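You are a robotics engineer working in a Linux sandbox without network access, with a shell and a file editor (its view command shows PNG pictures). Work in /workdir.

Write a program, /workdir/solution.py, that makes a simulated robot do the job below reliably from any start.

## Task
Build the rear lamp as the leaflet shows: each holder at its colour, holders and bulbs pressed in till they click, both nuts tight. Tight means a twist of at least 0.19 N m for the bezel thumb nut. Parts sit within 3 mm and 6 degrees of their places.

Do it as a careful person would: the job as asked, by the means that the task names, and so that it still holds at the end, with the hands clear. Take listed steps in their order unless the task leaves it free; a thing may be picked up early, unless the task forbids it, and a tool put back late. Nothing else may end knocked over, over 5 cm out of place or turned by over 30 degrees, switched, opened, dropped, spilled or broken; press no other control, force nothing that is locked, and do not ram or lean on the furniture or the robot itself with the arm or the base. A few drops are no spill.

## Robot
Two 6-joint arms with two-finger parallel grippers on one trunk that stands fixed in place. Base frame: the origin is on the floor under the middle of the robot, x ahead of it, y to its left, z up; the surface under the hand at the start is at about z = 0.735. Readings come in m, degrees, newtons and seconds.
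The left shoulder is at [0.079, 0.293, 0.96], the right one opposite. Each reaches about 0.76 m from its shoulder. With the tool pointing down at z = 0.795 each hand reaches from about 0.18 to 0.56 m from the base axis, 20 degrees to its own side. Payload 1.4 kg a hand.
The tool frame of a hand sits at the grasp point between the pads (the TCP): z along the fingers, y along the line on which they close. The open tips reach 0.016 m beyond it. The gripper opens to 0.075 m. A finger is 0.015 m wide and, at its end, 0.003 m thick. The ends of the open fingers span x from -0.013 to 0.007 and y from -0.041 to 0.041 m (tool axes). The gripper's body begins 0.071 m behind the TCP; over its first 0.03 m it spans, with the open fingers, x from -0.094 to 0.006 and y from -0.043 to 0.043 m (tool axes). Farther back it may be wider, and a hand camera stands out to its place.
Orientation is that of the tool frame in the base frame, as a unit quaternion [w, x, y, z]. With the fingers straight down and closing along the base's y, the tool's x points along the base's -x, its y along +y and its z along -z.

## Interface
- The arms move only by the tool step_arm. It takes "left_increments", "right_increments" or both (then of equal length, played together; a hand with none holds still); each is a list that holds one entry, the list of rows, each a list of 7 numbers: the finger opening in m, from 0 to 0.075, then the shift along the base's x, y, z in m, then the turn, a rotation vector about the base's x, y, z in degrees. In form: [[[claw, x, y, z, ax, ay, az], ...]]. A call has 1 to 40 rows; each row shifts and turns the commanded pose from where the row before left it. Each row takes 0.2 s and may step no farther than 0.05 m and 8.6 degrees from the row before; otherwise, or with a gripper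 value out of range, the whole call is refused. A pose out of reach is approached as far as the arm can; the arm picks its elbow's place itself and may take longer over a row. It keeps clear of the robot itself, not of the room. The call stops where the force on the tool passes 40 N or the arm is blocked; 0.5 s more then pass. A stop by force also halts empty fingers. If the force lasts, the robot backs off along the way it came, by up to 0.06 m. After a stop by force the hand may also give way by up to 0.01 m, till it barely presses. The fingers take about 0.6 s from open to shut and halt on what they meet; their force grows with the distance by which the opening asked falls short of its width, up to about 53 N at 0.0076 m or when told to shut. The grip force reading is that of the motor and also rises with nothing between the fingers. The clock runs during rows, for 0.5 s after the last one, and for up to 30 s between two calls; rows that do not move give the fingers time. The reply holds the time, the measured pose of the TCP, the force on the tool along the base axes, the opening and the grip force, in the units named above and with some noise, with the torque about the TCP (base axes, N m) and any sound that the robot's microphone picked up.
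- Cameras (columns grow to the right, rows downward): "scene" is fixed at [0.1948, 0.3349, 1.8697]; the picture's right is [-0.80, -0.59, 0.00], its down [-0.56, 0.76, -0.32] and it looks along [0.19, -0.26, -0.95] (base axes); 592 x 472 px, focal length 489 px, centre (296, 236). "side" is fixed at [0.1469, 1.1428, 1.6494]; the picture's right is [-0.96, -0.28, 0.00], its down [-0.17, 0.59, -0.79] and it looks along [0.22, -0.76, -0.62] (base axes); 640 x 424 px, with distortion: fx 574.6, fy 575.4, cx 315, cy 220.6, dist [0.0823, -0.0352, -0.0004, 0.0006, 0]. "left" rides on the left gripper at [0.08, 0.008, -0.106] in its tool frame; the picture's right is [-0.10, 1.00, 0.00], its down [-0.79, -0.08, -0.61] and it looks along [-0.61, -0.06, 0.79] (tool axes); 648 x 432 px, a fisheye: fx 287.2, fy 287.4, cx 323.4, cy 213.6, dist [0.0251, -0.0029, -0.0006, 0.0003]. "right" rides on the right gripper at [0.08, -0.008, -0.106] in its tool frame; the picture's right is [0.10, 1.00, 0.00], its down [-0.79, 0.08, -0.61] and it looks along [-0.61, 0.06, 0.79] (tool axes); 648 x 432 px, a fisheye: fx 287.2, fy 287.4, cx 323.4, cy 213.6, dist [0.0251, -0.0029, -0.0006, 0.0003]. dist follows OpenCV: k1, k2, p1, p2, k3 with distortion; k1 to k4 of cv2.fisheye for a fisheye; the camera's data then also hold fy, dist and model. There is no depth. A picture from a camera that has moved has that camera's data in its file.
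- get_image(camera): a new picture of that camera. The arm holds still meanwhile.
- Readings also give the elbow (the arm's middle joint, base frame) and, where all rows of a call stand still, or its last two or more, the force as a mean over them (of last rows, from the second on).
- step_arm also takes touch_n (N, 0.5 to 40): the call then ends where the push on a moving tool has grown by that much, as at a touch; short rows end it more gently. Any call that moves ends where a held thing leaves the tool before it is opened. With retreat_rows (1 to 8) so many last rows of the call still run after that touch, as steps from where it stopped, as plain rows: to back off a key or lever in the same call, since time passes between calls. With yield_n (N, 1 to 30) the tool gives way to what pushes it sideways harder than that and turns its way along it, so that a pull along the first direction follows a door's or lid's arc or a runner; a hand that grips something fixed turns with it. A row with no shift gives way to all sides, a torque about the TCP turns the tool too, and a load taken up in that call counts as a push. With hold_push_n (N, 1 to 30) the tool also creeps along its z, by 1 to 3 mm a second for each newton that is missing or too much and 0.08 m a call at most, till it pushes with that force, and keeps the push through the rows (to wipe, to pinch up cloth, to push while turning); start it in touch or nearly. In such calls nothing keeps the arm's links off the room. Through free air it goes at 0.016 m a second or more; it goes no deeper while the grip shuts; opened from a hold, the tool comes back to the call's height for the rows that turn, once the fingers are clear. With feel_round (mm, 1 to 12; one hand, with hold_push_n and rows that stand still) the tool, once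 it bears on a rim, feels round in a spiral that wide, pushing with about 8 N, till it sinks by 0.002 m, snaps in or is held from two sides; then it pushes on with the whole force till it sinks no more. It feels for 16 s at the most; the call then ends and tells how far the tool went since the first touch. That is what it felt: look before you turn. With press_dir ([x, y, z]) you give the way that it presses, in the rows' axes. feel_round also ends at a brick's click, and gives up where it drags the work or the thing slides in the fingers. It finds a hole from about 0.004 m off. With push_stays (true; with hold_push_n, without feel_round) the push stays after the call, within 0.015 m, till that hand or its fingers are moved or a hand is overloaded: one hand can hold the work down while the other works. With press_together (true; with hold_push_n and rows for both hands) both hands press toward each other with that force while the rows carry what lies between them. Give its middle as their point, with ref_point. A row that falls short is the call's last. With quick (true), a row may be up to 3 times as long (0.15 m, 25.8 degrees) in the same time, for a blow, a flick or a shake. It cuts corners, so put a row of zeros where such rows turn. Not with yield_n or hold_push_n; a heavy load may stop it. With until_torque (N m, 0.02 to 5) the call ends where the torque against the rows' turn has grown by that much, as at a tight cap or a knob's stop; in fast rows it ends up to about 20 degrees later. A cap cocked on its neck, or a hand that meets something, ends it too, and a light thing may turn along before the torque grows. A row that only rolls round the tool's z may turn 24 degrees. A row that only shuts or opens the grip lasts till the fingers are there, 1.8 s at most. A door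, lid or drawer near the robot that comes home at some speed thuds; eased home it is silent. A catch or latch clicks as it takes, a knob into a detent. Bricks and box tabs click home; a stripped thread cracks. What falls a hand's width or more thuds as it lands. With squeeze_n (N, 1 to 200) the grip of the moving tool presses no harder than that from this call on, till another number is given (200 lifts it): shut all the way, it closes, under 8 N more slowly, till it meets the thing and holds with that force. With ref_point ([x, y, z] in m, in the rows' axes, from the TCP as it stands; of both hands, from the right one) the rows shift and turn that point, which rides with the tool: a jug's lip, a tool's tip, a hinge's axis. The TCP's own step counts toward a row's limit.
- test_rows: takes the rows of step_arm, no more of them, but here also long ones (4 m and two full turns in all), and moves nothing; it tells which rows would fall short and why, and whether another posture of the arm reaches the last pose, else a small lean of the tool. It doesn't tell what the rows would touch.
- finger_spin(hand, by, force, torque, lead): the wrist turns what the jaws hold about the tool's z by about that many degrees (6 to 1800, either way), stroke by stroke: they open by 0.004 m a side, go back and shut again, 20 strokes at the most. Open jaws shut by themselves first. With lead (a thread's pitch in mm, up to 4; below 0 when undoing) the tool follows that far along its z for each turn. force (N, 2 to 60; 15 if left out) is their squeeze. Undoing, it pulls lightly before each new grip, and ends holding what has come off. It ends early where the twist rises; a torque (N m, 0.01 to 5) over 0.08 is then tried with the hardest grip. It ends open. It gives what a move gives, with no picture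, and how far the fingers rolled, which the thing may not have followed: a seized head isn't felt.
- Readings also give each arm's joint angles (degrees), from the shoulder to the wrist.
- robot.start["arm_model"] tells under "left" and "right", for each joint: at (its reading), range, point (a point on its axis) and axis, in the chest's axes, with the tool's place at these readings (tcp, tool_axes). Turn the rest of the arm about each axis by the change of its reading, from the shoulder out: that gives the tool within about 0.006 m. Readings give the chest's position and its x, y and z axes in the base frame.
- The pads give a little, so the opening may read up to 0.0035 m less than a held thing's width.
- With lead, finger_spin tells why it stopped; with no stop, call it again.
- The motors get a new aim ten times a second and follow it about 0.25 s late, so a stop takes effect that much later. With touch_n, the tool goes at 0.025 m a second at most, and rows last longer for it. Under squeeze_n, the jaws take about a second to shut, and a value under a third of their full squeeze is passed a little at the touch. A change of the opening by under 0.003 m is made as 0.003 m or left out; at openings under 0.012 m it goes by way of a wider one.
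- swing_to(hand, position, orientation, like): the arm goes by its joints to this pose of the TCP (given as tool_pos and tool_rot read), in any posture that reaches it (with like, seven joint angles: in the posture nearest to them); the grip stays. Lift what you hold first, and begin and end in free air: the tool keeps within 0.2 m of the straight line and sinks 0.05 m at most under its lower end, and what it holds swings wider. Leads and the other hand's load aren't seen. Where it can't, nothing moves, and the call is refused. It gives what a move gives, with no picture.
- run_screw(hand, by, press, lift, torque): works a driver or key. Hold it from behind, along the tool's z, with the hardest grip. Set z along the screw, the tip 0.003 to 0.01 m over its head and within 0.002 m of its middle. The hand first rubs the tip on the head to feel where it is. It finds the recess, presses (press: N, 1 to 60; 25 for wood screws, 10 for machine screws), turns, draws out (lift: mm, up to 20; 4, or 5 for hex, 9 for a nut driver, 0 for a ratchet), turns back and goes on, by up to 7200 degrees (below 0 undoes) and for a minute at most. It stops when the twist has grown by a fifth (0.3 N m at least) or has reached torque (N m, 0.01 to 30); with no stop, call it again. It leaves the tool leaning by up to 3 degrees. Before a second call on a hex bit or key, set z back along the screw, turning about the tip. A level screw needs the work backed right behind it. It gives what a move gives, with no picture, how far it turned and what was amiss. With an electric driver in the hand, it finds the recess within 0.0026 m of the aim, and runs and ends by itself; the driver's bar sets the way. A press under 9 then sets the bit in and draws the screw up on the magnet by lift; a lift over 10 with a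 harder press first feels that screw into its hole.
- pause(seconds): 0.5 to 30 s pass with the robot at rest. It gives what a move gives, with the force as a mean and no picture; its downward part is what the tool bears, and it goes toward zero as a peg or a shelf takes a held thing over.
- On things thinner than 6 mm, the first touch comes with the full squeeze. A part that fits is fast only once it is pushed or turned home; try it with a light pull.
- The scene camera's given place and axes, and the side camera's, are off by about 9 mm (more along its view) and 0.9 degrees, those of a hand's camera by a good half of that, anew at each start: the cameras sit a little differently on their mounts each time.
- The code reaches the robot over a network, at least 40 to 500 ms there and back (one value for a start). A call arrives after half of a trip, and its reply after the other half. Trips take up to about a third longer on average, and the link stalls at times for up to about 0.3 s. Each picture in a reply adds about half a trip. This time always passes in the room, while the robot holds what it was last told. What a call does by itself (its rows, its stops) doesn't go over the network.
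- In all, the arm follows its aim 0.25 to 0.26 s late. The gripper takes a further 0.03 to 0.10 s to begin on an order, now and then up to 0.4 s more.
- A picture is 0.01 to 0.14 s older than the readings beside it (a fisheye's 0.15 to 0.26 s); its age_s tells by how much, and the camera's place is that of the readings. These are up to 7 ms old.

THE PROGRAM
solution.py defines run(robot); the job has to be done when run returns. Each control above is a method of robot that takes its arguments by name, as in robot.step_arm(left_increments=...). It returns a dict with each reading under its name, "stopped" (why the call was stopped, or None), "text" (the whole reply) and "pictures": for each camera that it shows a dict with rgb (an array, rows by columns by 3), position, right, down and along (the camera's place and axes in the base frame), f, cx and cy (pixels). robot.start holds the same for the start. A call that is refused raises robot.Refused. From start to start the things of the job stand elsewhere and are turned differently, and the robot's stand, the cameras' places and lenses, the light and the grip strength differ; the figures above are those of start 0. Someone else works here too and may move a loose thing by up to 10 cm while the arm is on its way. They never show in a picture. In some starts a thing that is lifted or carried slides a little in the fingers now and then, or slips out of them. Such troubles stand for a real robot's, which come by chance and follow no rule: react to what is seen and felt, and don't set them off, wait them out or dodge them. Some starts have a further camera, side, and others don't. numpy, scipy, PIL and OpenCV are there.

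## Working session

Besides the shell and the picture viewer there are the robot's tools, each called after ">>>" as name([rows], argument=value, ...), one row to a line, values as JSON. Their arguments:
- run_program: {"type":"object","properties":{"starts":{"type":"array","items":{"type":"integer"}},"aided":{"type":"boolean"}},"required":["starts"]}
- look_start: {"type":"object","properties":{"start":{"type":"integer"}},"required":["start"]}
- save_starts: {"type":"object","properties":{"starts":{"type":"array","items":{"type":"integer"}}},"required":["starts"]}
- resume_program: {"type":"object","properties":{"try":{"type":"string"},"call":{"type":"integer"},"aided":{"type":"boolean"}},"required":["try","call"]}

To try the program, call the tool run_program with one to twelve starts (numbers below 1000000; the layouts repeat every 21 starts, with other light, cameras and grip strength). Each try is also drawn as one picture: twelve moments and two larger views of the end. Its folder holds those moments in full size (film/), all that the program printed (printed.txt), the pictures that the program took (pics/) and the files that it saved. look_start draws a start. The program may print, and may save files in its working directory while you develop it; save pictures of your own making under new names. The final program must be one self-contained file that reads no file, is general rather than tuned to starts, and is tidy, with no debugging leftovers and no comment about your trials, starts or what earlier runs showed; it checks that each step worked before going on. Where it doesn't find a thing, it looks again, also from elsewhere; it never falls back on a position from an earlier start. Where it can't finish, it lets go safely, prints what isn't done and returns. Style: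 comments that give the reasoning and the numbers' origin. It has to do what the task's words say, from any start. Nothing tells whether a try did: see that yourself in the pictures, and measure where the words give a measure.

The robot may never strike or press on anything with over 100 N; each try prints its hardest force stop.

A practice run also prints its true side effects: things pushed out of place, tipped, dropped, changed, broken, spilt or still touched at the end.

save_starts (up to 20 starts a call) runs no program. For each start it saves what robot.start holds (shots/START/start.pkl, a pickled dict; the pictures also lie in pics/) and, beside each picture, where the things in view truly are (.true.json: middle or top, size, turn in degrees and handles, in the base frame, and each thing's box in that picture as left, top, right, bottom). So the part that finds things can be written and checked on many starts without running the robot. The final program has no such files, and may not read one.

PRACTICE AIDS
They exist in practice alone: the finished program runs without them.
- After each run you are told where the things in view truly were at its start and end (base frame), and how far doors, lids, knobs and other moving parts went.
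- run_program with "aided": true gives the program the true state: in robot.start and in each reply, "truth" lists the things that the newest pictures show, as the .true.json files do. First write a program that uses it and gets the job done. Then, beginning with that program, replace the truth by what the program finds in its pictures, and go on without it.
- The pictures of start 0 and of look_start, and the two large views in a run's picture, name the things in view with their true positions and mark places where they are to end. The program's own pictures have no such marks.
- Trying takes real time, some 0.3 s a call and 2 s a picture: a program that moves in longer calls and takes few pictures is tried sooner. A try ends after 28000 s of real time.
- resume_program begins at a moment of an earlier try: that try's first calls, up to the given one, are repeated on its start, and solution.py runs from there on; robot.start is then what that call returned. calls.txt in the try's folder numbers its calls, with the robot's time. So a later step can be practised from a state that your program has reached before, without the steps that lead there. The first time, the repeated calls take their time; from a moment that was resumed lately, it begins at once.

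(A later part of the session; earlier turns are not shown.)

```bash
cd /workdir && wc -l src/* && cat src/p1_arm* src/p2_view*
```

```text
   244 src/p1_arm.py
   228 src/p2_view.py
   269 src/p3_shape.py
   151 src/p4_parts.py
   115 src/p5_find.py
   326 src/p5b_parts.py
   143 src/p6_rig.py
   358 src/p7_plan.py
   199 src/p8_eyes.py
   590 src/p9_job.py
  2623 total
from collections import Counter, namedtuple
from contextlib import suppress
from functools import cache, lru_cache

import cv2
import numpy as np
from scipy import ndimage
from scipy.spatial.transform import Rotation
import sys; sys.path.insert(0, "/workdir/dev"); import dbg; from dbg import log, snap, s6   #D

MM = 0.001
DEG = np.pi / 180
EX, EY, EZ = np.eye(3)
TABLE = 0.735                       # height of the work top (task sheet)
HANDS = ("left", "right")
SIDE = {"left": 1.0, "right": -1.0}


class Trouble(Exception):
    """A step did not work; the caller looks again and retries, or gives up."""


class NoWay(Trouble):
    """No clear way was found for a move, so nothing has moved."""


class Missing(Trouble):
    """A thing was not found anywhere on the table."""


# ----------------------------------------------------------------------------------------------
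# Geometry
# ----------------------------------------------------------------------------------------------

def unit(v):
    v = np.asarray(v, float)
    return v / (np.linalg.norm(v, axis=-1, keepdims=True) + 1e-12)


def turn(axis, angle):
    """Rotation matrices about the x (0), y (1) or z (2) axis, for an array of angles."""
    angle = np.asarray(angle, float)
    R = np.zeros(angle.shape + (3, 3))
    i, j = (axis + 1) % 3, (axis + 2) % 3
    R[..., axis, axis] = 1
    R[..., i, i] = R[..., j, j] = np.cos(angle)
    R[..., j, i] = np.sin(angle)
    R[..., i, j] = -np.sin(angle)
    return R


def expm(v):
    return Rotation.from_rotvec(v).as_matrix()


def logm(R):
    return Rotation.from_matrix(R).as_rotvec()


def swing(a, b):
    """The shortest rotation that takes direction a to direction b."""
    axis = np.cross(a, b)
    if np.linalg.norm(axis) < 1e-9:
        axis = np.cross(a, EX if abs(a[0]) < 0.9 else EY)
    return expm(unit(axis) * angle_between(a, b))


def angle_between(a, b):
    return np.arctan2(np.linalg.norm(np.cross(a, b), axis=-1), np.sum(np.multiply(a, b), -1))


def wrap(angle):
    return (angle + np.pi) % (2 * np.pi) - np.pi


class Pose:
    """A rigid frame, or an array of them: origin p and axes as the columns of R."""

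    def __init__(self, p=(0, 0, 0), R=np.eye(3)):
        self.p, self.R = np.array(p, float), np.array(R, float)

    def __matmul__(self, other):
        return Pose(self.p + (self.R @ other.p[..., None])[..., 0], self.R @ other.R)

    def __getitem__(self, index):
        return Pose(self.p[index], self.R[index])

    def inv(self):
        Rt = np.swapaxes(self.R, -1, -2)
        return Pose(-(Rt @ self.p[..., None])[..., 0], Rt)

    def out(self, points):
        """Points of this frame, in the outer frame."""
        points = np.asarray(points, float) @ np.swapaxes(self.R, -1, -2)
        return points + (self.p if self.p.ndim == 1 else self.p[:, None])

    def into(self, points):
        return (np.asarray(points, float) - self.p) @ self.R

    def shifted(self, shift):
        return Pose(self.p + shift, self.R)

    def nudged(self, step):
        """Shifted by step[:3] and turned about its origin by step[3:], in outer axes."""
        return Pose(self.p + step[:3], expm(step[3:]) @ self.R)

    def minus(self, other):
        return np.r_[self.p - other.p, logm(self.R @ other.R.T)]

    @property
    def axis(self):
        return self.R[..., 2]

    @property
    def yaw(self):
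        return np.arctan2(self.R[..., 1, 0], self.R[..., 0, 0])


def flat(x, y, z, yaw=0.0):
    return Pose([x, y, z], turn(2, yaw))


def grid(*axes):
    """Every combination of the given values, one to a row."""
    return np.stack(np.meshgrid(*axes, indexing="ij"), -1).reshape(-1, len(axes))


def span(half, step):
    n = int(round(half / step))
    return np.arange(-n, n + 1) * step


# ----------------------------------------------------------------------------------------------
# Arm: link lengths and ranges are those of robot.start["arm_model"], turned back to a square
# posture. Both arms use the same signs here: yaw, three pitches, side swing, roll.
# ----------------------------------------------------------------------------------------------

SHOULDER_OUT, UPPER, FORE, FORE_SET, WRIST, HAND, CRANK = 0.02, 0.264, 0.245, 0.06, 0.074, 0.1663, 0.044
FORE_LENGTH, FORE_BEND = np.hypot(FORE, FORE_SET), np.arctan2(FORE_SET, FORE)
JOINT_LOW = np.array([-148, -88, 32, -85, -85, -118]) * DEG    # a straighter elbow no longer follows its command
JOINT_HIGH = np.array([148, 118, 175, 85, 85, 118]) * DEG
DOWN = np.diag([-1.0, 1.0, -1.0])


def lean(heading, tilt):
    """Tool axes with a level closing line. The camera faces `heading`; a positive tilt swings
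    the fingers that way and the camera down."""
    return turn(2, heading) @ turn(1, -np.asarray(tilt, float)) @ DOWN


class Arm:
    """Kinematics of one arm, and the map between what its motors read and where it truly is."""

    # Unknowns of the calibration: six joint zeros, shift and tilt of the shoulder, and the sag
    # of joints 2 to 5 (rad per N m of gravity torque).
    ERROR_MEAN = np.r_[0, 0.5, np.zeros(8), -1.0, 0.05, 0.04, 0.25, 0.27] * DEG
    ERROR_SD = np.r_[np.array([1, 1, 1, 3, 3, 2]) * DEG, [8 * MM] * 3, [0.7 * DEG] * 2,
                     np.array([0.04, 0.04, 0.2, 0.15]) * DEG]
    PLAY = np.array([0, 0, 0, 0.12, 0.12, 0]) * DEG     # gear play, taken up by the hand's weight

    def __init__(self, hand):
        self.hand = hand
        self.base = np.array([0.06, 0.3 * SIDE[hand], 0.96])
        self.error = self.ERROR_MEAN.copy()
        self.table_tint = np.zeros(2)           # the table's colour to this arm's camera

    def chain(self, q):
        """Tool pose, and a point and the direction of each joint axis."""
        q = np.asarray(q, float)
        R1 = turn(2, q[..., 0])
        R2 = R1 @ turn(1, q[..., 1])
        R3 = R2 @ turn(1, q[..., 2] - np.pi / 2)
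        R4 = R3 @ turn(1, q[..., 3] - np.pi / 2)
        R5 = R4 @ turn(0, q[..., 4])
        R = R5 @ turn(2, q[..., 5]) @ DOWN
        shoulder = self.base + R1[..., 0] * SHOULDER_OUT
        elbow = shoulder + R2[..., 2] * UPPER
        wrist = elbow + R3[..., 0] * FORE + R3[..., 2] * FORE_SET
        cross = wrist - R4[..., 2] * WRIST
        tcp = cross + R[..., 0] * CRANK + R[..., 2] * HAND
        points = np.stack([self.base + 0 * tcp, shoulder, elbow, wrist, cross, cross], -2)
        axes = np.stack([R1[..., 2], R1[..., 1], R1[..., 1], R1[..., 1], R4[..., 0], R5[..., 2]], -2)
        return Pose(tcp, R), points, axes

    def forward(self, q):
        return self.chain(q)[0]

    def inverse(self, pose):
        """Joint angles for a tool pose. The last two axes cross in the arm's upright plane,
        which gives the first joint; the rest is a plane two-link problem."""
        w = pose.p - pose.R[..., 0] * CRANK - pose.R[..., 2] * HAND - self.base
        yaw = np.arctan2(w[..., 1], w[..., 0])
        M = turn(2, -yaw) @ pose.R @ DOWN
        pitch = np.arctan2(M[..., 0, 2], M[..., 2, 2])
        r = np.hypot(w[..., 0], w[..., 1]) - SHOULDER_OUT + WRIST * np.sin(pitch)
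        z = w[..., 2] + WRIST * np.cos(pitch)
        bend = np.arccos(np.clip((r * r + z * z - UPPER ** 2 - FORE_LENGTH ** 2) / (2 * UPPER * FORE_LENGTH), -1, 0.999))
        lift = np.arctan2(r, z) - np.arctan2(FORE_LENGTH * np.sin(bend), UPPER + FORE_LENGTH * np.cos(bend))
        elbow = bend + FORE_BEND
        return np.stack([yaw, lift, elbow, pitch + np.pi - lift - elbow,
                         -np.arcsin(np.clip(M[..., 1, 2], -1, 1)), np.arctan2(M[..., 1, 0], M[..., 1, 1])], -1)

    def gravity(self, q):
        """Rough gravity torques (N m); only their shape matters, the calibration scales them."""
        tool, points, axes = self.chain(q)
        middles = [(points[..., j, :] + points[..., j + 1, :]) / 2 for j in (1, 2, 3)]
        middles += [points[..., 4, :] + tool.axis * 0.02, points[..., 4, :] + tool.axis * 0.09 + tool.R[..., 0] * 0.01]
        torque = np.zeros(np.shape(q))
        for link, (middle, kg) in enumerate(zip(middles, (1.2, 0.9, 0.45, 0.4, 0.55)), 1):
            moment = np.cross(middle[..., None, :] - points, -9.81 * kg * EZ)
            torque[..., :link + 1] += np.sum(moment * axes, -1)[..., :link + 1]
        return torque

    def bend(self, q, error):
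        torque = self.gravity(q)
        return error[:6] + np.r_[0, error[11:15], 0] * torque + self.PLAY * np.tanh(torque / 0.05)

    def stand(self, error):
        R = expm(np.r_[error[9:11], 0])
        return Pose(self.base + error[6:9] - R @ self.base, R)

    def true_pose(self, q, error=None):
        """Where the tool is when the motors read q."""
        error = self.error if error is None else error
        return self.stand(error) @ self.forward(q + self.bend(q, error))

    def joints_for(self, pose):
        """The motor readings at which the tool truly is at this pose."""
        q = self.inverse(self.stand(self.error).inv() @ pose)
        return q - self.bend(q - self.error[:6], self.error)

    def slack(self, pose):
        """Angle left to the nearest joint limit at this pose; negative when out of reach."""
        q = self.joints_for(pose)
        q = np.stack([q, q + self.error[:6]])
        return np.minimum(q - JOINT_LOW, JOINT_HIGH - q).min((0, -1))

    def bearing(self, point):
        return np.arctan2(point[..., 1] - self.base[1], point[..., 0] - self.base[0])

    def distance(self, point):
        return np.linalg.norm((point - self.base)[..., :2], axis=-1)


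# ----------------------------------------------------------------------------------------------
# Hand-camera pictures
# ----------------------------------------------------------------------------------------------

# Corners of a finger in the tool frame, y counted from its pad, measured from hand-camera
# pictures at several openings: tip inside, tip outside, knee, shoulder, heel of the tip, and a
# point far up the sloping back edge.
FINGER = np.array([[6.02, 0, 15.3], [6.66, 2.63, 15.5], [6.67, 7.49, -11.8], [6.65, 24.77, -53.2],
                   [-6.74, -0.26, 13.7], [-54.55, 2.43, -41.2]]) * MM
FINGER_EDGES = ((0, 1, 2), (1, 2, 8), (2, 3, 12), (0, 4, 3), (4, 5, 16))     # from, to, samples
# The camera's place on the tool as the robot reckons it (from its own readings).
RECKONED_MOUNT = {"left": Pose([0.07946, 0.00917, -0.10595], expm([-0.4970, -0.5474, 1.6011])),
                  "right": Pose([0.07939, -0.00734, -0.10680], expm([-0.5340, -0.4838, 1.4151]))}

GAMMA = 2.2
LIGHT = np.float32((np.arange(256) / 255) ** GAMMA)       # pixel values in units of light, in which blur does not shift an edge


def sample(image, uv, how=cv2.INTER_LINEAR):
    """Image values at an array of pixel positions."""
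    shape, n = uv.shape[:-1], uv[..., 0].size
    rows = -(-max(n, 1) // 1024)                  # cv2.remap takes only so many rows and columns
    where = np.zeros((rows * 1024, 2), np.float32)
    where[:n] = uv.reshape(-1, 2)
    values = cv2.remap(image, where.reshape(rows, 1024, 2), None, how, borderMode=cv2.BORDER_REPLICATE)
    return values.reshape(rows * 1024, -1)[:n].reshape(shape + image.shape[2:])


def brightest(rgb):
    return np.maximum(np.maximum(rgb[..., 0], rgb[..., 1]), rgb[..., 2])


def tint(rgb):
    """Colour without brightness: the logarithms of red and of blue against green."""
    log = np.log(rgb + 0.02)
    return np.stack([log[..., 0] - log[..., 1], log[..., 2] - log[..., 1]], -1)


def smooth(rgb):
    return cv2.GaussianBlur(rgb.astype(np.float32) / 255, (0, 0), 0.7)


def edge_maps(rgb):
    """For 8 edge directions, how clearly each pixel lies near such an edge (0 to 255)."""
    image = cv2.GaussianBlur(smooth(rgb), (0, 0), 0.8)
    scale = 8 * (0.15 + brightest(image)[..., None])
    gx, gy = cv2.Sobel(image, -1, 1, 0) / scale, cv2.Sobel(image, -1, 0, 1) / scale
    xx, xy, yy = (cv2.GaussianBlur((a * b) @ np.ones(3, np.float32), (0, 0), 0.8) for a, b in ((gx, gx), (gx, gy), (gy, gy)))
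    maps = []
    for angle in np.arange(8) * np.pi / 8:
        along = (xx - yy) * np.float32(np.cos(2 * angle)) + 2 * xy * np.float32(np.sin(2 * angle))
        clear = np.maximum(along, 0) ** 2 / ((xx + yy + 1e-9) * (xx + yy + 0.03 ** 2))
        maps.append(np.uint8(255 * cv2.GaussianBlur(clear, (0, 0), 0.7)))
    return np.stack(maps)


class View:
    """One fisheye picture with the poses of its camera and of the tool that carries it."""

    def __init__(self, picture, arm, mount, opening):
        self.arm, self.mount, self.opening = arm, mount, opening
        self.rgb = picture["rgb"]
        self.focal = np.array([picture["f"], picture.get("fy", picture["f"])])
        self.centre = np.array([picture["cx"], picture["cy"]])
        self.dist = np.array(picture["dist"], float)
        u, _, vt = np.linalg.svd(np.array([picture["right"], picture["down"], picture["along"]], float).T)
        self.q = arm.inverse(Pose(picture["position"], u @ vt) @ RECKONED_MOUNT[arm.hand].inv())
        self.cache = {}
        self.put(self.reckoned())

    def reckoned(self, change=0.0):
        """The tool's pose by the arm's error model."""
        return self.arm.true_pose(self.q, self.arm.error + change)

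    def put(self, tool):
        self.tool, self.camera = tool, tool @ self.mount

    def pixel(self, local):
        """Pixels of points given in the camera's own frame (OpenCV's fisheye model)."""
        r = np.hypot(local[..., 0], local[..., 1]) + 1e-12
        angle = np.arctan2(r, local[..., 2])
        bent = angle * (1 + angle ** 2 * np.polyval(self.dist[::-1], angle ** 2))
        return local[..., :2] * (bent / r)[..., None] * self.focal + self.centre

    def project(self, points):
        return self.pixel(self.camera.into(points))

    def ray(self, uv):
        d = (uv - self.centre) / self.focal
        angle = bent = np.linalg.norm(d, axis=-1) + 1e-12
        for _ in range(5):
            angle = bent / (1 + angle ** 2 * np.polyval(self.dist[::-1], angle ** 2))
        return np.concatenate([d * (np.sin(angle) / bent)[..., None], np.cos(angle)[..., None]], -1) @ self.camera.R.T

    def on_level(self, uv, z):
        d = self.ray(uv)
        return self.camera.p + d * ((z - self.camera.p[2]) / np.minimum(d[..., 2], -1e-3))[..., None]

    def in_picture(self, points, border=6):
        uv = self.project(points)
        size = np.array(self.rgb.shape[1::-1])
        disc = np.linalg.norm(uv - self.centre, axis=-1) < 0.485 * size[0] - border      # the lens's round image
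        return disc & np.all((uv > border) & (uv < size - 1 - border), -1)

    def behind_hand(self, points, margin=1.5 * MM):
        """Whether the sight line passes the gripper's front face or a finger's inner face."""
        eye = self.mount.p
        d = self.tool.into(points) - eye
        half = self.opening / 2
        with np.errstate(divide="ignore", invalid="ignore"):
            t = (FINGER[1, 0] - eye[0]) / d[..., 0]
            y, z = np.abs(eye[1] + t * d[..., 1]) - half, eye[2] + t * d[..., 2]
            thick = np.interp(-z, [-FINGER[1, 2], -FINGER[2, 2], -FINGER[3, 2], 0.062], [*FINGER[1:4, 1], 0.029])
            finger = (y > -margin) & (y < thick + margin) & (z < FINGER[1, 2] + margin)
            body = (z < -0.057 + margin) & (y + half < np.maximum(0.05, half + 0.032))
            hidden = (t > 0) & (t < 1) & (finger | body)
            t = (np.sign(d[..., 1]) * max(half - margin / 2, 0) - eye[1]) / d[..., 1]
            x, z = eye[0] + t * d[..., 0], eye[2] + t * d[..., 2]
            back = np.interp(-z, [-FINGER[4, 2], 0.08], [FINGER[4, 0], -0.088])
            hidden |= (t > 0) & (t < 1) & (x < FINGER[1, 0]) & (x > back - margin) & (z < FINGER[1, 2] + margin)
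        return hidden

    def sees(self, points, margin=1.5 * MM):
        return self.in_picture(points) & ~self.behind_hand(points, margin)

    def open_pixels(self):
        """Mask of the pixels that show the room, not the hand or the lens's rim."""
        if "open" not in self.cache:
            rows, cols = self.rgb.shape[:2]
            far = self.camera.p + 0.3 * self.ray(grid(np.arange(0, rows, 2) + 0.5, np.arange(0, cols, 2) + 0.5)[:, ::-1])
            self.cache["open"] = np.kron(self.sees(far).reshape(rows // 2, -1), np.ones((2, 2))).astype(np.uint8)
        return self.cache["open"]

    def colours(self):
        """Each pixel's tint and (logarithm of) brightness against the table's, which takes out
        the camera's colour cast and exposure."""
        tints, light = self.tints(), np.log(brightest(smooth(self.rgb)) + 0.02)
        table = (np.linalg.norm(tints, axis=-1) < 0.06) & (self.open_pixels() > 0)
        return np.dstack([tints, light - np.median(light[table] if table.sum() > 500 else light)])

    def tints(self):
        return tint(smooth(self.rgb)) - np.float32(self.arm.table_tint)

    def across(self, points, tangents):
        """Pixels of edge points, and the unit normals of those edges in the picture."""
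        uv = self.project(points)
        t = unit(self.project(points + 1e-4 * unit(tangents)) - uv)
        return uv, np.stack([t[:, 1], -t[:, 0]], -1)

    def find_edges(self, uv, normal, reach):
        """Offset (pixels, along the normal) and contrast of the best edge near each point."""
        s = span(reach + 1.5, 0.5)
        side = np.stack([-normal[:, 1], normal[:, 0]], -1)[:, None]
        line = uv[:, None] + s[:, None] * normal[:, None]
        (left, top), (right, bottom) = np.maximum([uv.min(0) - reach - 8, uv.max(0) + reach + 9], 0).astype(int)
        light = cv2.GaussianBlur(cv2.LUT(self.rgb[top:bottom, left:right], LIGHT), (0, 0), 0.7)
        colour = sample(light, np.stack([line - 1.2 * side, line, line + 1.2 * side]) - [left, top], cv2.INTER_CUBIC).mean(0)
        slope = np.linalg.norm(colour[:, 4:] - colour[:, :-4], axis=-1) / 2
        contrast = slope / (0.1 + GAMMA * brightest(colour[:, 2:-2]))         # the same in sun and shade
        s = s[2:-2]
        peak = (slope[:, 1:-1] >= slope[:, :-2]) & (slope[:, 1:-1] > slope[:, 2:])
        merit = peak * np.sqrt(contrast[:, 1:-1]) * np.exp(-0.5 * (s[1:-1] / (0.6 * reach)) ** 2)
        k, rows = merit.argmax(1) + 1, np.arange(len(uv))
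        a, b, c = slope[rows, k - 1], slope[rows, k], slope[rows, k + 1]
        offset = s[k] + np.clip(0.25 * (a - c) / np.minimum(a - 2 * b + c, -1e-9), -0.5, 0.5)
        return offset, contrast[rows, k] * (merit.max(1) > 0)

    @lru_cache(8)                   # they take far more memory than the picture
    def edge_maps(self):
        return edge_maps(self.rgb)

    def edge_support(self, uv, normal):
        maps = self.edge_maps()
        way = np.round(np.arctan2(normal[..., 1], normal[..., 0]) * 8 / np.pi).astype(int) % 8
        col = np.clip(uv[..., 0] + 0.5, 0, maps.shape[2] - 1).astype(int)
        row = np.clip(uv[..., 1] + 0.5, 0, maps.shape[1] - 1).astype(int)
        return maps[way, row, col] / np.float32(255)


def finger_outline(opening):
    """Points and tangents of both fingers' outline in the tool frame."""
    points, tangents = [], []
    for a, b, n in FINGER_EDGES[:5 if opening > 0.035 else 3]:      # nearly shut, the back edges are hidden
        points.append(np.linspace(FINGER[a], FINGER[b], n + 2)[1:-1] + EY * opening / 2)
        tangents.append(np.tile(FINGER[b] - FINGER[a], (n, 1)))
    points, tangents, mirror = np.concatenate(points), np.concatenate(tangents), [1, -1, 1]
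    return np.r_[points, points * mirror], np.r_[tangents, tangents * mirror]


def edge_weight(offset, contrast, reach):
    """Faint edges and edges far from the model count less; a clear one is good to 0.4 px."""
    return np.clip(contrast / 0.05, 0, 1) ** 2 / (1 + (offset / (0.25 * reach)) ** 2) ** 2 / 0.4 ** 2


def pose_jacobian(view, points, uv, normal, origin):
    """How edge points move along their normals (pixels) as their body shifts and turns."""
    J = np.stack([np.sum((view.project(points + 1e-6 * e) - uv) * normal, -1) / 1e-6 for e in np.eye(3)], -1)
    return np.c_[J, np.cross(points - origin, J)]


def calibrate_mount(views):
    """The camera's true place on the tool, from the fingers' outline at several openings.
    The task sheet puts it about 5 mm and half a degree off the reckoned one."""
    reckoned = RECKONED_MOUNT[views[0].arm.hand]
    shifts = grid(span(0.018, 0.001), span(0.018, 0.001), span(0.024, 0.002)) @ reckoned.R.T
    support = np.zeros(len(shifts))
    for view in views:
        view.mount = reckoned
        view.put(Pose())
        points, tangents = (a[::2] for a in finger_outline(view.opening))
        support += view.edge_support(view.project(points - shifts[:, None]), view.across(points, tangents)[1]).mean(1)
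    hand = Pose(-shifts[support.argmax()])             # moving the hand is the same as moving the camera back
    centre = Pose(reckoned.p)
    prior = np.r_[[6 * MM] * 3, [0.4 * DEG] * 3] ** -2.0
    for reach in (4, 4, 3, 2, 2, 2):
        H, b, found = np.diag(prior), -prior * (hand @ centre).minus(centre), []
        for view in views:
            points, tangents = finger_outline(view.opening)
            points = hand.out(points)
            uv, normal = view.across(points, tangents)
            offset, contrast = view.find_edges(uv, normal, reach)
            J, w = pose_jacobian(view, points, uv, normal, hand.out(centre.p)), edge_weight(offset, contrast, reach)
            H, b = H + J.T @ (J * w[:, None]), b + J.T @ (w * offset)
            found.append((np.abs(offset) < 0.7) & (contrast > 0.03))
        hand = (hand @ centre).nudged(np.linalg.solve(H, b)) @ centre.inv()
    return hand.inv() @ reckoned, np.concatenate(found).mean()
```

```bash
cd /workdir && cat src/p3_shape* src/p4_parts*
```

```text
# ----------------------------------------------------------------------------------------------
# Shapes: solids give distances (for clearance and for hidden edges), edges are what is fitted
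# to the pictures. They are written in millimetres.
# ----------------------------------------------------------------------------------------------

class Box:
    def __init__(self, xs, ys, zs, R=None):
        limits = np.array([xs, ys, zs], float) * MM
        self.centre, self.half, self.R = limits.mean(1), np.ptp(limits, axis=1) / 2, R

    def distance(self, points):
        points = points if self.R is None else points @ self.R
        x, y, z = (np.abs(points[..., i] - self.centre[i]) - self.half[i] for i in range(3))
        return np.sqrt(sum(np.maximum(d, 0) ** 2 for d in (x, y, z))) + np.minimum(np.maximum(np.maximum(x, y), z), 0)

    def met_by(self, eye, rays):
        eye, rays = (eye, rays) if self.R is None else (eye @ self.R, rays @ self.R)
        ends = (self.centre - eye + np.array([[-1], [1]]) * (self.half + MM))[..., None] / (rays.T + 1e-12)
        return np.maximum(ends.min(0).max(0), 0) < ends.max(0).min(0)


class Rod:
    """An upright cylinder."""

    def __init__(self, radius, zs, x=0, y=0):
        self.centre, self.radius, self.half = np.array([x, y, np.mean(zs)]) * MM, radius * MM, np.ptp(zs) / 2 * MM

    def distance(self, points):
        x, y, z = (points[..., i] - self.centre[i] for i in range(3))
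        r, z = np.sqrt(x * x + y * y) - self.radius, np.abs(z) - self.half
        return np.sqrt(np.maximum(r, 0) ** 2 + np.maximum(z, 0) ** 2) + np.minimum(np.maximum(r, z), 0)


class Turned:
    """A solid of revolution about z, from the (radius, height) corners of its section."""
    CELL, RIM = 0.2 * MM, 60 * MM

    def __init__(self, section):
        self.section = np.array(section, float) * MM
        self.low = self.section[:, 1].min() - self.RIM
        inside = np.zeros((int(np.ptp(self.section[:, 1]) / self.CELL + 2 * self.RIM / self.CELL),
                           int((self.section[:, 0].max() + self.RIM) / self.CELL)), np.uint8)
        cv2.fillPoly(inside, [np.round((self.section - [0, self.low]) / self.CELL).astype(np.int32)], 1)
        self.table = (cv2.distanceTransform(1 - inside, cv2.DIST_L2, cv2.DIST_MASK_PRECISE)
                      - np.maximum(cv2.distanceTransform(inside, cv2.DIST_L2, cv2.DIST_MASK_PRECISE) - 1, 0)) * self.CELL

    def distance(self, points):
        col = np.minimum(np.hypot(points[..., 0], points[..., 1]) / self.CELL + 0.5, self.table.shape[1] - 1)
        row = np.clip((points[..., 2] - self.low) / self.CELL + 0.5, 0, self.table.shape[0] - 1)
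        return self.table[row.astype(int), col.astype(int)]


class Line:
    def __init__(self, a, b, step=4):
        a, b = np.array(a, float), np.array(b, float)
        n = max(2, int(np.linalg.norm(b - a) / step))
        self.points = (a + (np.arange(n)[:, None] + 0.5) / n * (b - a)) * MM
        self.tangents = np.tile(unit(b - a), (n, 1))

    def seen_from(self, eye):
        return self.points, self.tangents


class Circle(Line):
    def __init__(self, radius, z, x=0, y=0):
        R = turn(2, np.linspace(0, 2 * np.pi, int(np.clip(2.5 * radius, 12, 40)), endpoint=False))
        self.points, self.tangents = (R[..., 0] * radius + [x, y, z]) * MM, R[..., 1]


class Wall:
    """The two outlines of a cylinder or cone between two (radius, height) pairs."""

    def __init__(self, a, b, x=0, y=0):
        self.a, self.b, self.centre = np.array(a, float) * MM, np.array(b, float) * MM, np.array([x, y, 0]) * MM
        n = max(3, int(np.linalg.norm(self.b - self.a) / (2 * MM)))
        self.along = (np.arange(n)[:, None] + 1) / (n + 1)

    def seen_from(self, eye):
        eye = eye - self.centre
        (r, z), (dr, dz) = self.a, self.b - self.a
        graze = (r + dr / dz * (eye[2] - z)) / (np.hypot(eye[0], eye[1]) + 1e-9)
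        if abs(graze) > 0.95:                             # seen end-on, it has no outline
            return np.zeros((0, 3)), np.zeros((0, 3))
        points, tangents = [], []
        for side in (1, -1):
            out = turn(2, np.arctan2(eye[1], eye[0]) + side * np.arccos(graze))[:, 0]
            step = out * dr + EZ * dz
            points.append(self.centre + out * r + EZ * z + self.along * step)
            tangents.append(np.tile(side * unit(step), (len(self.along), 1)))
        return np.concatenate(points), np.concatenate(tangents)


class Ball:
    """The outline of a sphere on the z axis, above a given height."""

    def __init__(self, radius, z, above):
        self.radius, self.centre, self.above = radius * MM, EZ * z * MM, above * MM

    def seen_from(self, eye):
        toward, near = unit(eye - self.centre), self.radius / np.linalg.norm(eye - self.centre)
        R = swing(EZ, toward) @ turn(2, np.linspace(0, 2 * np.pi, 36, endpoint=False))
        points = self.centre + self.radius * (toward * near + R[..., 0] * np.sqrt(1 - near ** 2))
        keep = points[:, 2] > self.above
        return points[keep], R[keep, :, 1]


class Bevel:
    """A chamfered top edge: its upper crease shows from outside, its lower one from across the top."""

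    def __init__(self, a, b, z, size):
        self.corner, self.out = np.r_[a, z] * MM, np.cross(unit(np.r_[np.subtract(b, a), 0]), EZ)
        self.near = Line(np.r_[a, z] - size * self.out, np.r_[b, z] - size * self.out, 6)
        self.far = Line(np.r_[a, z - size], np.r_[b, z - size], 6)

    def seen_from(self, eye):
        return (self.near if (eye - self.corner) @ self.out > 0 else self.far).seen_from(eye)


def corners(xs, ys):
    return [(xs[0], ys[0]), (xs[1], ys[0]), (xs[1], ys[1]), (xs[0], ys[1])]


def sides(points):
    return zip(points, points[1:] + points[:1])


def outline(points, z, step=4):
    return [Line([*a, z], [*b, z], step) for a, b in sides(points)]


class Shape:
    def __init__(self, solids, edges, holes=(), grey=False):
        self.solids, self.edges, self.holes, self.grey = solids, edges, holes, grey
        points = np.concatenate([edge.seen_from(np.array([0.3, 0, 0]))[0] for edge in edges])
        self.middle = (points.min(0) + points.max(0)) / 2
        self.radius = np.linalg.norm(points - self.middle, axis=1).max() + 3 * MM
        self.skin = np.r_[points[::3], points[::3] * [1, 1, 0]]      # stands for the shape while it is carried

    def distance(self, points):
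        d = np.array(np.min([solid.distance(points) for solid in self.solids], 0))
        near = d < 3 * MM
        if self.holes and near.any():
            d[near] = np.max([d[near]] + [-hole.distance(points[near]) for hole in self.holes], 0)
        return d

    def seen_from(self, eye):
        """Points and tangents of all edges, hidden or not, and the edge that each belongs to."""
        parts = [edge.seen_from(eye) for edge in self.edges]
        return (np.concatenate([p for p, _ in parts]), np.concatenate([t for _, t in parts]),
                np.repeat(np.arange(len(parts)), [len(p) for p, _ in parts]))


class Body:
    """A shape at a pose. `expect` states what is known of the pose before looking."""
    SIGHT_STEPS = np.r_[np.arange(1, 24), np.arange(24, 90, 3)] * MM

    def __init__(self, shape, pose):
        self.shape, self.pose, self.skin = shape, pose, shape.skin
        self.place = None                # its pose in the housing's frame, once it has been put in
        self.expect([10 * MM] * 3, [10 * DEG] * 3)

    def expect(self, shift_sd, turn_sd, axes=np.eye(3)):
        both = np.kron(np.eye(2), axes)
        self.guess, self.stiffness = self.pose, both * np.r_[shift_sd, turn_sd] ** -2.0 @ both.T
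        return self

    def expect_level(self, shift_sd, yaw_sd):
        return self.expect([shift_sd, shift_sd, 0.02 * MM], [0.01 * DEG, 0.01 * DEG, yaw_sd])

    @property
    def middle(self):
        return self.pose.out(self.shape.middle)

    def distance(self, points):
        return self.shape.distance(self.pose.into(points))

    def hides(self, points, eye):
        """Whether the sight lines from the points to the eye pass through this body."""
        toward, gap = unit(eye - points), self.middle - points
        nearest = np.clip(np.sum(gap * toward, -1), 0, self.SIGHT_STEPS[-1])[:, None]
        hidden = np.linalg.norm(gap - nearest * toward, axis=-1) < self.shape.radius
        if hidden.any():
            path = points[hidden, None] + self.SIGHT_STEPS[:, None] * toward[hidden, None]
            hidden[hidden] = self.distance(path).min(1) < -0.25 * MM
        return hidden

    def visible_edges(self, view, others=()):
        """Edge points and tangents (own frame) and edge numbers that show in the view."""
        eye = view.camera.p
        local, tangents, number = self.shape.seen_from(self.pose.into(eye))
        points = self.pose.out(local)
        keep = view.sees(points) & (np.linalg.norm(points - eye, axis=1) < FARTHEST)
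        for body in [self, *(other for other in others if other is not self)]:
            if keep.any():
                keep[keep] = ~body.hides(points[keep], eye)
        return local[keep], tangents[keep], number[keep]


FARTHEST = 0.45                 # beyond this a pixel is over 1.5 mm wide, and edges run together
VIEW_SD = np.r_[[1 * MM] * 3, [0.2 * DEG] * 3]        # what the arm's error model leaves unexplained
EDGE_BIAS = 0.3                 # pixels by which blur shifts a whole edge toward its dark side


def edge_sightings(views, bodies, others=()):
    """A function that measures the bodies' edges in the views, for `adjust`."""
    shown = [(view, body, body.visible_edges(view, [*bodies, *others])) for view in views for body in bodies]

    def measure(reach):
        for view, body, (local, tangents, number) in shown:
            if len(local) >= 4:
                points = body.pose.out(local)
                uv, normal = view.across(points, tangents @ body.pose.R.T)
                offset, contrast = view.find_edges(uv, normal, reach)
                yield view, body, points, uv, normal, offset, edge_weight(offset, contrast, reach), number
    return measure


def adjust(views, bodies, measure, reaches, view_sd=VIEW_SD, arms=()):
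    """Least-squares fit of the bodies' poses to what is measured in the views. Each view may
    leave the pose that its arm's model gives by view_sd, and the errors of `arms` are fitted too."""
    slot = {id(x): slice(6 * i, 6 * i + 6) for i, x in enumerate([*views, *bodies])}
    n, k = 6 * len(slot), len(Arm.ERROR_SD)
    slot.update({id(arm): slice(n + k * i, n + k * i + k) for i, arm in enumerate(arms)})
    n += k * len(arms)
    for reach in reaches:
        H, b = np.zeros((n, n)), np.zeros(n)
        priors = [(body, body.stiffness, body.guess.minus(body.pose)) for body in bodies]
        for x, stiffness, off in priors + [(arm, np.diag(Arm.ERROR_SD ** -2.0), Arm.ERROR_MEAN - arm.error) for arm in arms]:
            H[slot[id(x)], slot[id(x)]], b[slot[id(x)]] = stiffness, stiffness @ off
        for view in views:
            A, model = np.zeros((6, n)), view.reckoned()
            A[:, slot[id(view)]] = np.eye(6)
            if view.arm in arms:
                A[:, slot[id(view.arm)]] = np.transpose([model.minus(view.reckoned(d)) for d in 1e-6 * np.eye(k)]) / 1e-6
            A, off = A / view_sd[:, None], model.minus(view.tool) / view_sd
            trust = 1 / (1 + off @ off / 40)
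            H, b = H + trust * A.T @ A, b + trust * A.T @ off
        for view, body, points, uv, normal, offset, weight, number in measure(reach):
            J = pose_jacobian(view, points, uv, normal, body.pose.p)
            J = np.c_[J, -J[:, :3], -np.cross(points - view.tool.p, J[:, :3]), offset]
            sums = (number == np.unique(number)[:, None]) * weight           # each edge's bias is left open
            shared = sums @ J
            M = J.T @ (J * weight[:, None]) - shared.T @ (shared / (sums.sum(1) + EDGE_BIAS ** -2)[:, None])
            where = np.r_[slot[id(body)], slot[id(view)]]
            H[np.ix_(where, where)] += M[:12, :12]
            b[where] += M[:12, 12]
        change = np.linalg.solve(H, b)
        for view in views:
            view.put(view.tool.nudged(change[slot[id(view)]]))
        for body in bodies:
            body.pose = body.pose.nudged(change[slot[id(body)]])
        for arm in arms:
            arm.error = arm.error + change[slot[id(arm)]]


def fit(views, bodies, others=(), reaches=(4, 3, 2), **options):
    for reach in reaches:
        adjust(views, bodies, edge_sightings(views, bodies, others), (reach, reach), **options)


def agreement(views, body, others=(), counts=lambda view, uv, normal: slice(None)):
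    """Share of the body's visible edge points (of those that count) that have an edge within a
    pixel, and their number."""
    found = [(weight * 0.4 ** 2 * (1 + (offset / 0.625) ** 2) ** 2 * (np.abs(offset) < 1))[counts(view, uv, normal)]
             for view, _, _, uv, normal, offset, weight, _ in edge_sightings(views, [body], others)(2.5)]
    number = sum(map(len, found))
    return sum(map(np.sum, found)) / max(number, 1), number


# ----------------------------------------------------------------------------------------------
# The lamp's parts and the furniture of the job. All sizes were measured from hand-camera
# pictures; each frame has its origin on the underside, in the middle.
# ----------------------------------------------------------------------------------------------

SOCKETS = {"orange": -102, "red": -34, "blue": 34, "white": 102}      # along the housing
STUDS = (-162, 162)
DECK, POST_TOP, STUD_TOP = 20, 49, 77
BOARD_TOP = 9
RAILS = ((-52, 20), (0, 23))                                          # across the rack, and top
RACK_HOLES = (-114, -38, 38, 114)

HOUSING = Shape(
    [Box((-180, 180), (-48, 48), (0, DECK - 0.5))]
    + [Rod(r, (DECK - 1, top), x) for x in STUDS for r, top in ((9, POST_TOP), (3, STUD_TOP))],
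    [Bevel(a, b, DECK, 1) for a, b in sides(corners((-180, 180), (-48, 48)))]
    + [Circle(r, DECK, x) for x in SOCKETS.values() for r in (16.9, 9.5)]
    + [line for x in SOCKETS.values() for line in outline(corners((x - 26, x + 26), (-45, -33)), DECK)]
    + [Wall((r, low), (r, top), x) for x in STUDS for r, low, top in ((9, DECK, POST_TOP), (2.9, POST_TOP, STUD_TOP))]
    + [Circle(9, DECK, x) for x in STUDS],
    holes=[Rod(9, (8, 30), x) for x in SOCKETS.values()], grey=True)

# With the bezel in the hand, little but the lenses' tops shows of the lamp.
LAMP = Shape(HOUSING.solids, HOUSING.edges + [Circle(24.45, 77.3, x) for x in SOCKETS.values()])

BOARD = Shape([Box((-149, 149), (-87.5, 87.5), (0, BOARD_TOP))],
              outline(corners((-149, 149), (-87.5, 87.5)), BOARD_TOP, 6))

RACK = Shape(
    [Box((-149.5, 149.5), (-79.5, 79.5), (0, BOARD_TOP))]
    + [Box((-140, 140), (y - 13.75, y + 13.75), (0, top)) for y, top in RAILS]
    + [Rod(2, (0, 17), x, 46) for x in (-38, 38)],
    outline(corners((-149.5, 149.5), (-79.5, 79.5)), BOARD_TOP, 6)
    + [line for y, top in RAILS for line in outline(corners((-140, 140), (y - 13.75, y + 13.75)), top, 8)]
    + [Circle(8.9, top, x, y) for x in RACK_HOLES for y, top in RAILS],
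    holes=[Rod(8.9, (BOARD_TOP, 40), x, y) for x in RACK_HOLES for y, _ in RAILS])

BEZEL = Shape(
    [Box((-132, 132), (-33, 33), (0, 5)), Box((-176, 176), (-14, 14), (0, 5))],
    outline(corners((-132, 132), (-33, 33)), 5, 5)
    + [Line([side * a, b, 5], [side * c, d, 5]) for side in (-1, 1)
       for a, b, c, d in ((134, -14, 176, -14), (176, -14, 176, 14), (176, 14, 134, 14))]
    + [Circle(26.4, 5, x) for x in SOCKETS.values()] + [Circle(3.75, 5, x) for x in STUDS],
    holes=[Rod(26.4, (-9, 14), x) for x in SOCKETS.values()] + [Rod(3.75, (-9, 14), x) for x in STUDS], grey=True)

BEZEL_LIES = 24                                                       # on its rest, over the table
REST = Shape([Box((-111, 111), (-32, 32), (0, 6))] + [Box((x - 6, x + 6), (-32, 32), (0, BEZEL_LIES)) for x in (-68, 68)],
             outline(corners((-111, 111), (-32, 32)), 6))

LEANING = turn(0, -29 * DEG)                                          # the leaflet, an A3 sheet on an easel
LEAFLET = Shape([Box((-215, 215), (-2, 6), (0, 300), LEANING), Box((-215, 215), (0, 185), (0, 3))],
                [Line([x, 0, 0], LEANING @ [x, 0, 297]) for x in (-215, 215)], grey=True)

HOLDER = Shape(
    [Turned([(0, 0), (7.85, 0), (7.85, 10.2), (11.35, 10.2), (11.35, 30), (8.6, 30), (8.6, 15), (0, 15)])],
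    [Circle(7.55, 0.3), Wall((7.85, 0), (7.85, 10.2)), Circle(11.35, 10.2), Wall((11.35, 10.2), (11.35, 30)),
     Circle(11.35, 30), Circle(8.6, 30)])

GLOBE = [(12.15 * np.cos(a), 34.8 + 12.15 * np.sin(a)) for a in np.linspace(-22, 90, 9) * DEG]
BULB = Shape(
    [Turned([(0, 1.7), (7.45, 1.7), (7.45, 18), *GLOBE])],
    [Circle(7.45, 1.7), Wall((7.45, 1.7), (7.45, 18)), Circle(7.45, 18), Wall((7.4, 20), GLOBE[0]), Ball(12.15, 34.8, GLOBE[0][1])])

CUP = Shape(
    [Turned([(12, 0), (25.2, 0), (25.2, 26), (22.9, 26), (19, 13), (12, 6)])],
    [Circle(25.2, 0.3), Wall((25.2, 0), (25.2, 26)), Circle(25.2, 25.7), Circle(22.9, 26), Circle(12, 6)])

LENS = Shape(
    [Turned([(0, 0), (28.9, 0), (28.9, 8.6), (25.7, 8.6), (25, 37.3), (0, 37.3)])],
    [Circle(28.9, 0), Circle(28.9, 8.6), Wall((28.9, 0), (28.9, 8.6)), Wall((25.7, 8.6), (25.05, 36.2)), Circle(24.45, 37.2)])

NUT = Shape(
    [Turned([(2.8, 0), (7, 0), (7, 6), (12, 6), (12, 17), (2.8, 17)])],
    [Circle(7, 0), Wall((7, 0), (7, 6)), Circle(12, 6), Wall((12, 6), (12, 17)), Circle(12, 17), Circle(2.8, 17)])


def directions(step):
    """Frames whose z axes cover the sphere, about `step` apart."""
    tilts = np.linspace(0, np.pi, int(round(np.pi / step)) + 1)
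    pairs = np.concatenate([grid([t], np.linspace(0, 2 * np.pi, max(1, int(2 * np.pi * np.sin(t) / step)), endpoint=False))
                            for t in tilts])
    return turn(2, pairs[:, 1]) @ turn(1, pairs[:, 0])


class Kind:
    """A kind of round part. It is held by its axis at the first height in `grips` (the others
    serve only to move it to a better place), with the fingertips `bite` beyond that point.
    Going into the lamp it could first touch with its origin at height `entry`, and ends at `seat`;
    till it is pressed or screwed, it `stands` that much higher. `lies` is its axis's tilt on its side."""

    def __init__(self, name, shape, grips, bite, squeeze, entry, seat, stands, lies):
        self.name, self.shape, self.squeeze, self.lies, self.grips = name, shape, squeeze, lies * DEG, np.array(grips) * MM
        self.bite, self.entry, self.seat, self.stands = bite * MM, entry * MM, seat * MM, stands * MM
        section = shape.solids[0].section
        self.width, self.length = self.width_at(self.grips[0]), np.ptp(section[:, 1])
        self.middle = EZ * (section[:, 1].min() + self.length / 2)
        rings = [ring for a, b in sides(list(section)) for ring in np.linspace(a, b, int(np.linalg.norm(b - a) / (7 * MM)) + 2)[:-1]]
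        self.skin = np.concatenate([turn(2, np.arange(12) * np.pi / 6)[..., 0] * r + EZ * z for r, z in rings if r > 0])
        cells = grid(*[span(0.03, self.width / 7)] * 3) + self.middle
        heights = self.middle[2] + np.linspace(-0.42, 0.42, 20) * self.length
        width = np.interp(cells[:, 2], heights, [self.width_at(z) for z in heights], 0, 0)
        self.core = self.thinned(cells[np.hypot(cells[:, 0], cells[:, 1]) < 0.425 * width], 32)
        self.outlines = np.array([self.outline(tilt) for tilt in np.linspace(0, np.pi, 37)])

    def width_at(self, height):
        return 2 * float(0.05 - self.shape.distance(np.array([0.05, 0, height])))

    @staticmethod
    def thinned(rows, n):
        return rows[np.linspace(0, len(rows) - 1, n).astype(int)]

    def outline(self, tilt):
        """The edges that show from this angle off the axis, at a usual distance."""
        eye = self.middle + 0.2 * turn(1, tilt)[:, 2]
        points, tangents, _ = self.shape.seen_from(eye)
        return self.thinned(np.c_[points, tangents][~Body(self.shape, Pose()).hides(points, eye)], 56)


# A holder needs the full squeeze for its press; glass and thin walls get about half of it.
KINDS = {kind.name: kind for kind in (
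    Kind("holder", HOLDER, grips=(21, 27, 14), bite=6.5, squeeze=200, entry=DECK, seat=10, stands=3, lies=90),
    Kind("cup", CUP, grips=(17, 9), bite=7.5, squeeze=25, entry=40, seat=DECK, stands=0, lies=90),
    Kind("bulb", BULB, grips=(34.8, 11), bite=7.5, squeeze=30, entry=38.3, seat=24.5, stands=3, lies=81),
    Kind("lens", LENS, grips=(26, 4.3), bite=7.5, squeeze=25, entry=46, seat=40, stands=0, lies=97),
    Kind("nut", NUT, grips=(11.5,), bite=4.5, squeeze=30, entry=STUD_TOP, seat=54, stands=4.5, lies=90))}

STOCK = {("lens", "amber"): 1, ("lens", "red"): 2, ("lens", "clear"): 1, ("cup", "grey"): 4,
         **{("holder", colour): 1 for colour in SOCKETS}, ("nut", "brass"): 2, ("bulb", "amber"): 1, ("bulb", "clear"): 3}


class Part(Body):
    def __init__(self, sort, pose):
        self.sort, self.kind = sort, KINDS[sort[0]]
        super().__init__(self.kind.shape, pose)
        self.skin = self.kind.skin

    def crowds(self, other):
        """Whether the two are too near each other to be both there. Only in the lamp do parts stack."""
        stacked = other.place and other.kind.seat < self.kind.seat
        return not stacked and np.linalg.norm((self.middle - other.middle)[:2]) < 0.4 * (self.kind.width + other.kind.width)

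    def stands_in(self, seat):
        """Whether it is in this seat, with at most a press or some turns still to be given."""
        x, y, z = seat.into(self.pose.p) / MM
        height, tilt = {"holder": (11, 10), "bulb": (5, 10), "nut": (9, 10)}.get(self.kind.name, (2.5, 4))
        return np.hypot(x, y) < 2.5 and z < height and angle_between(self.pose.axis, EZ) < tilt * DEG

    def __str__(self):
        return " ".join(self.sort[::-1])
```

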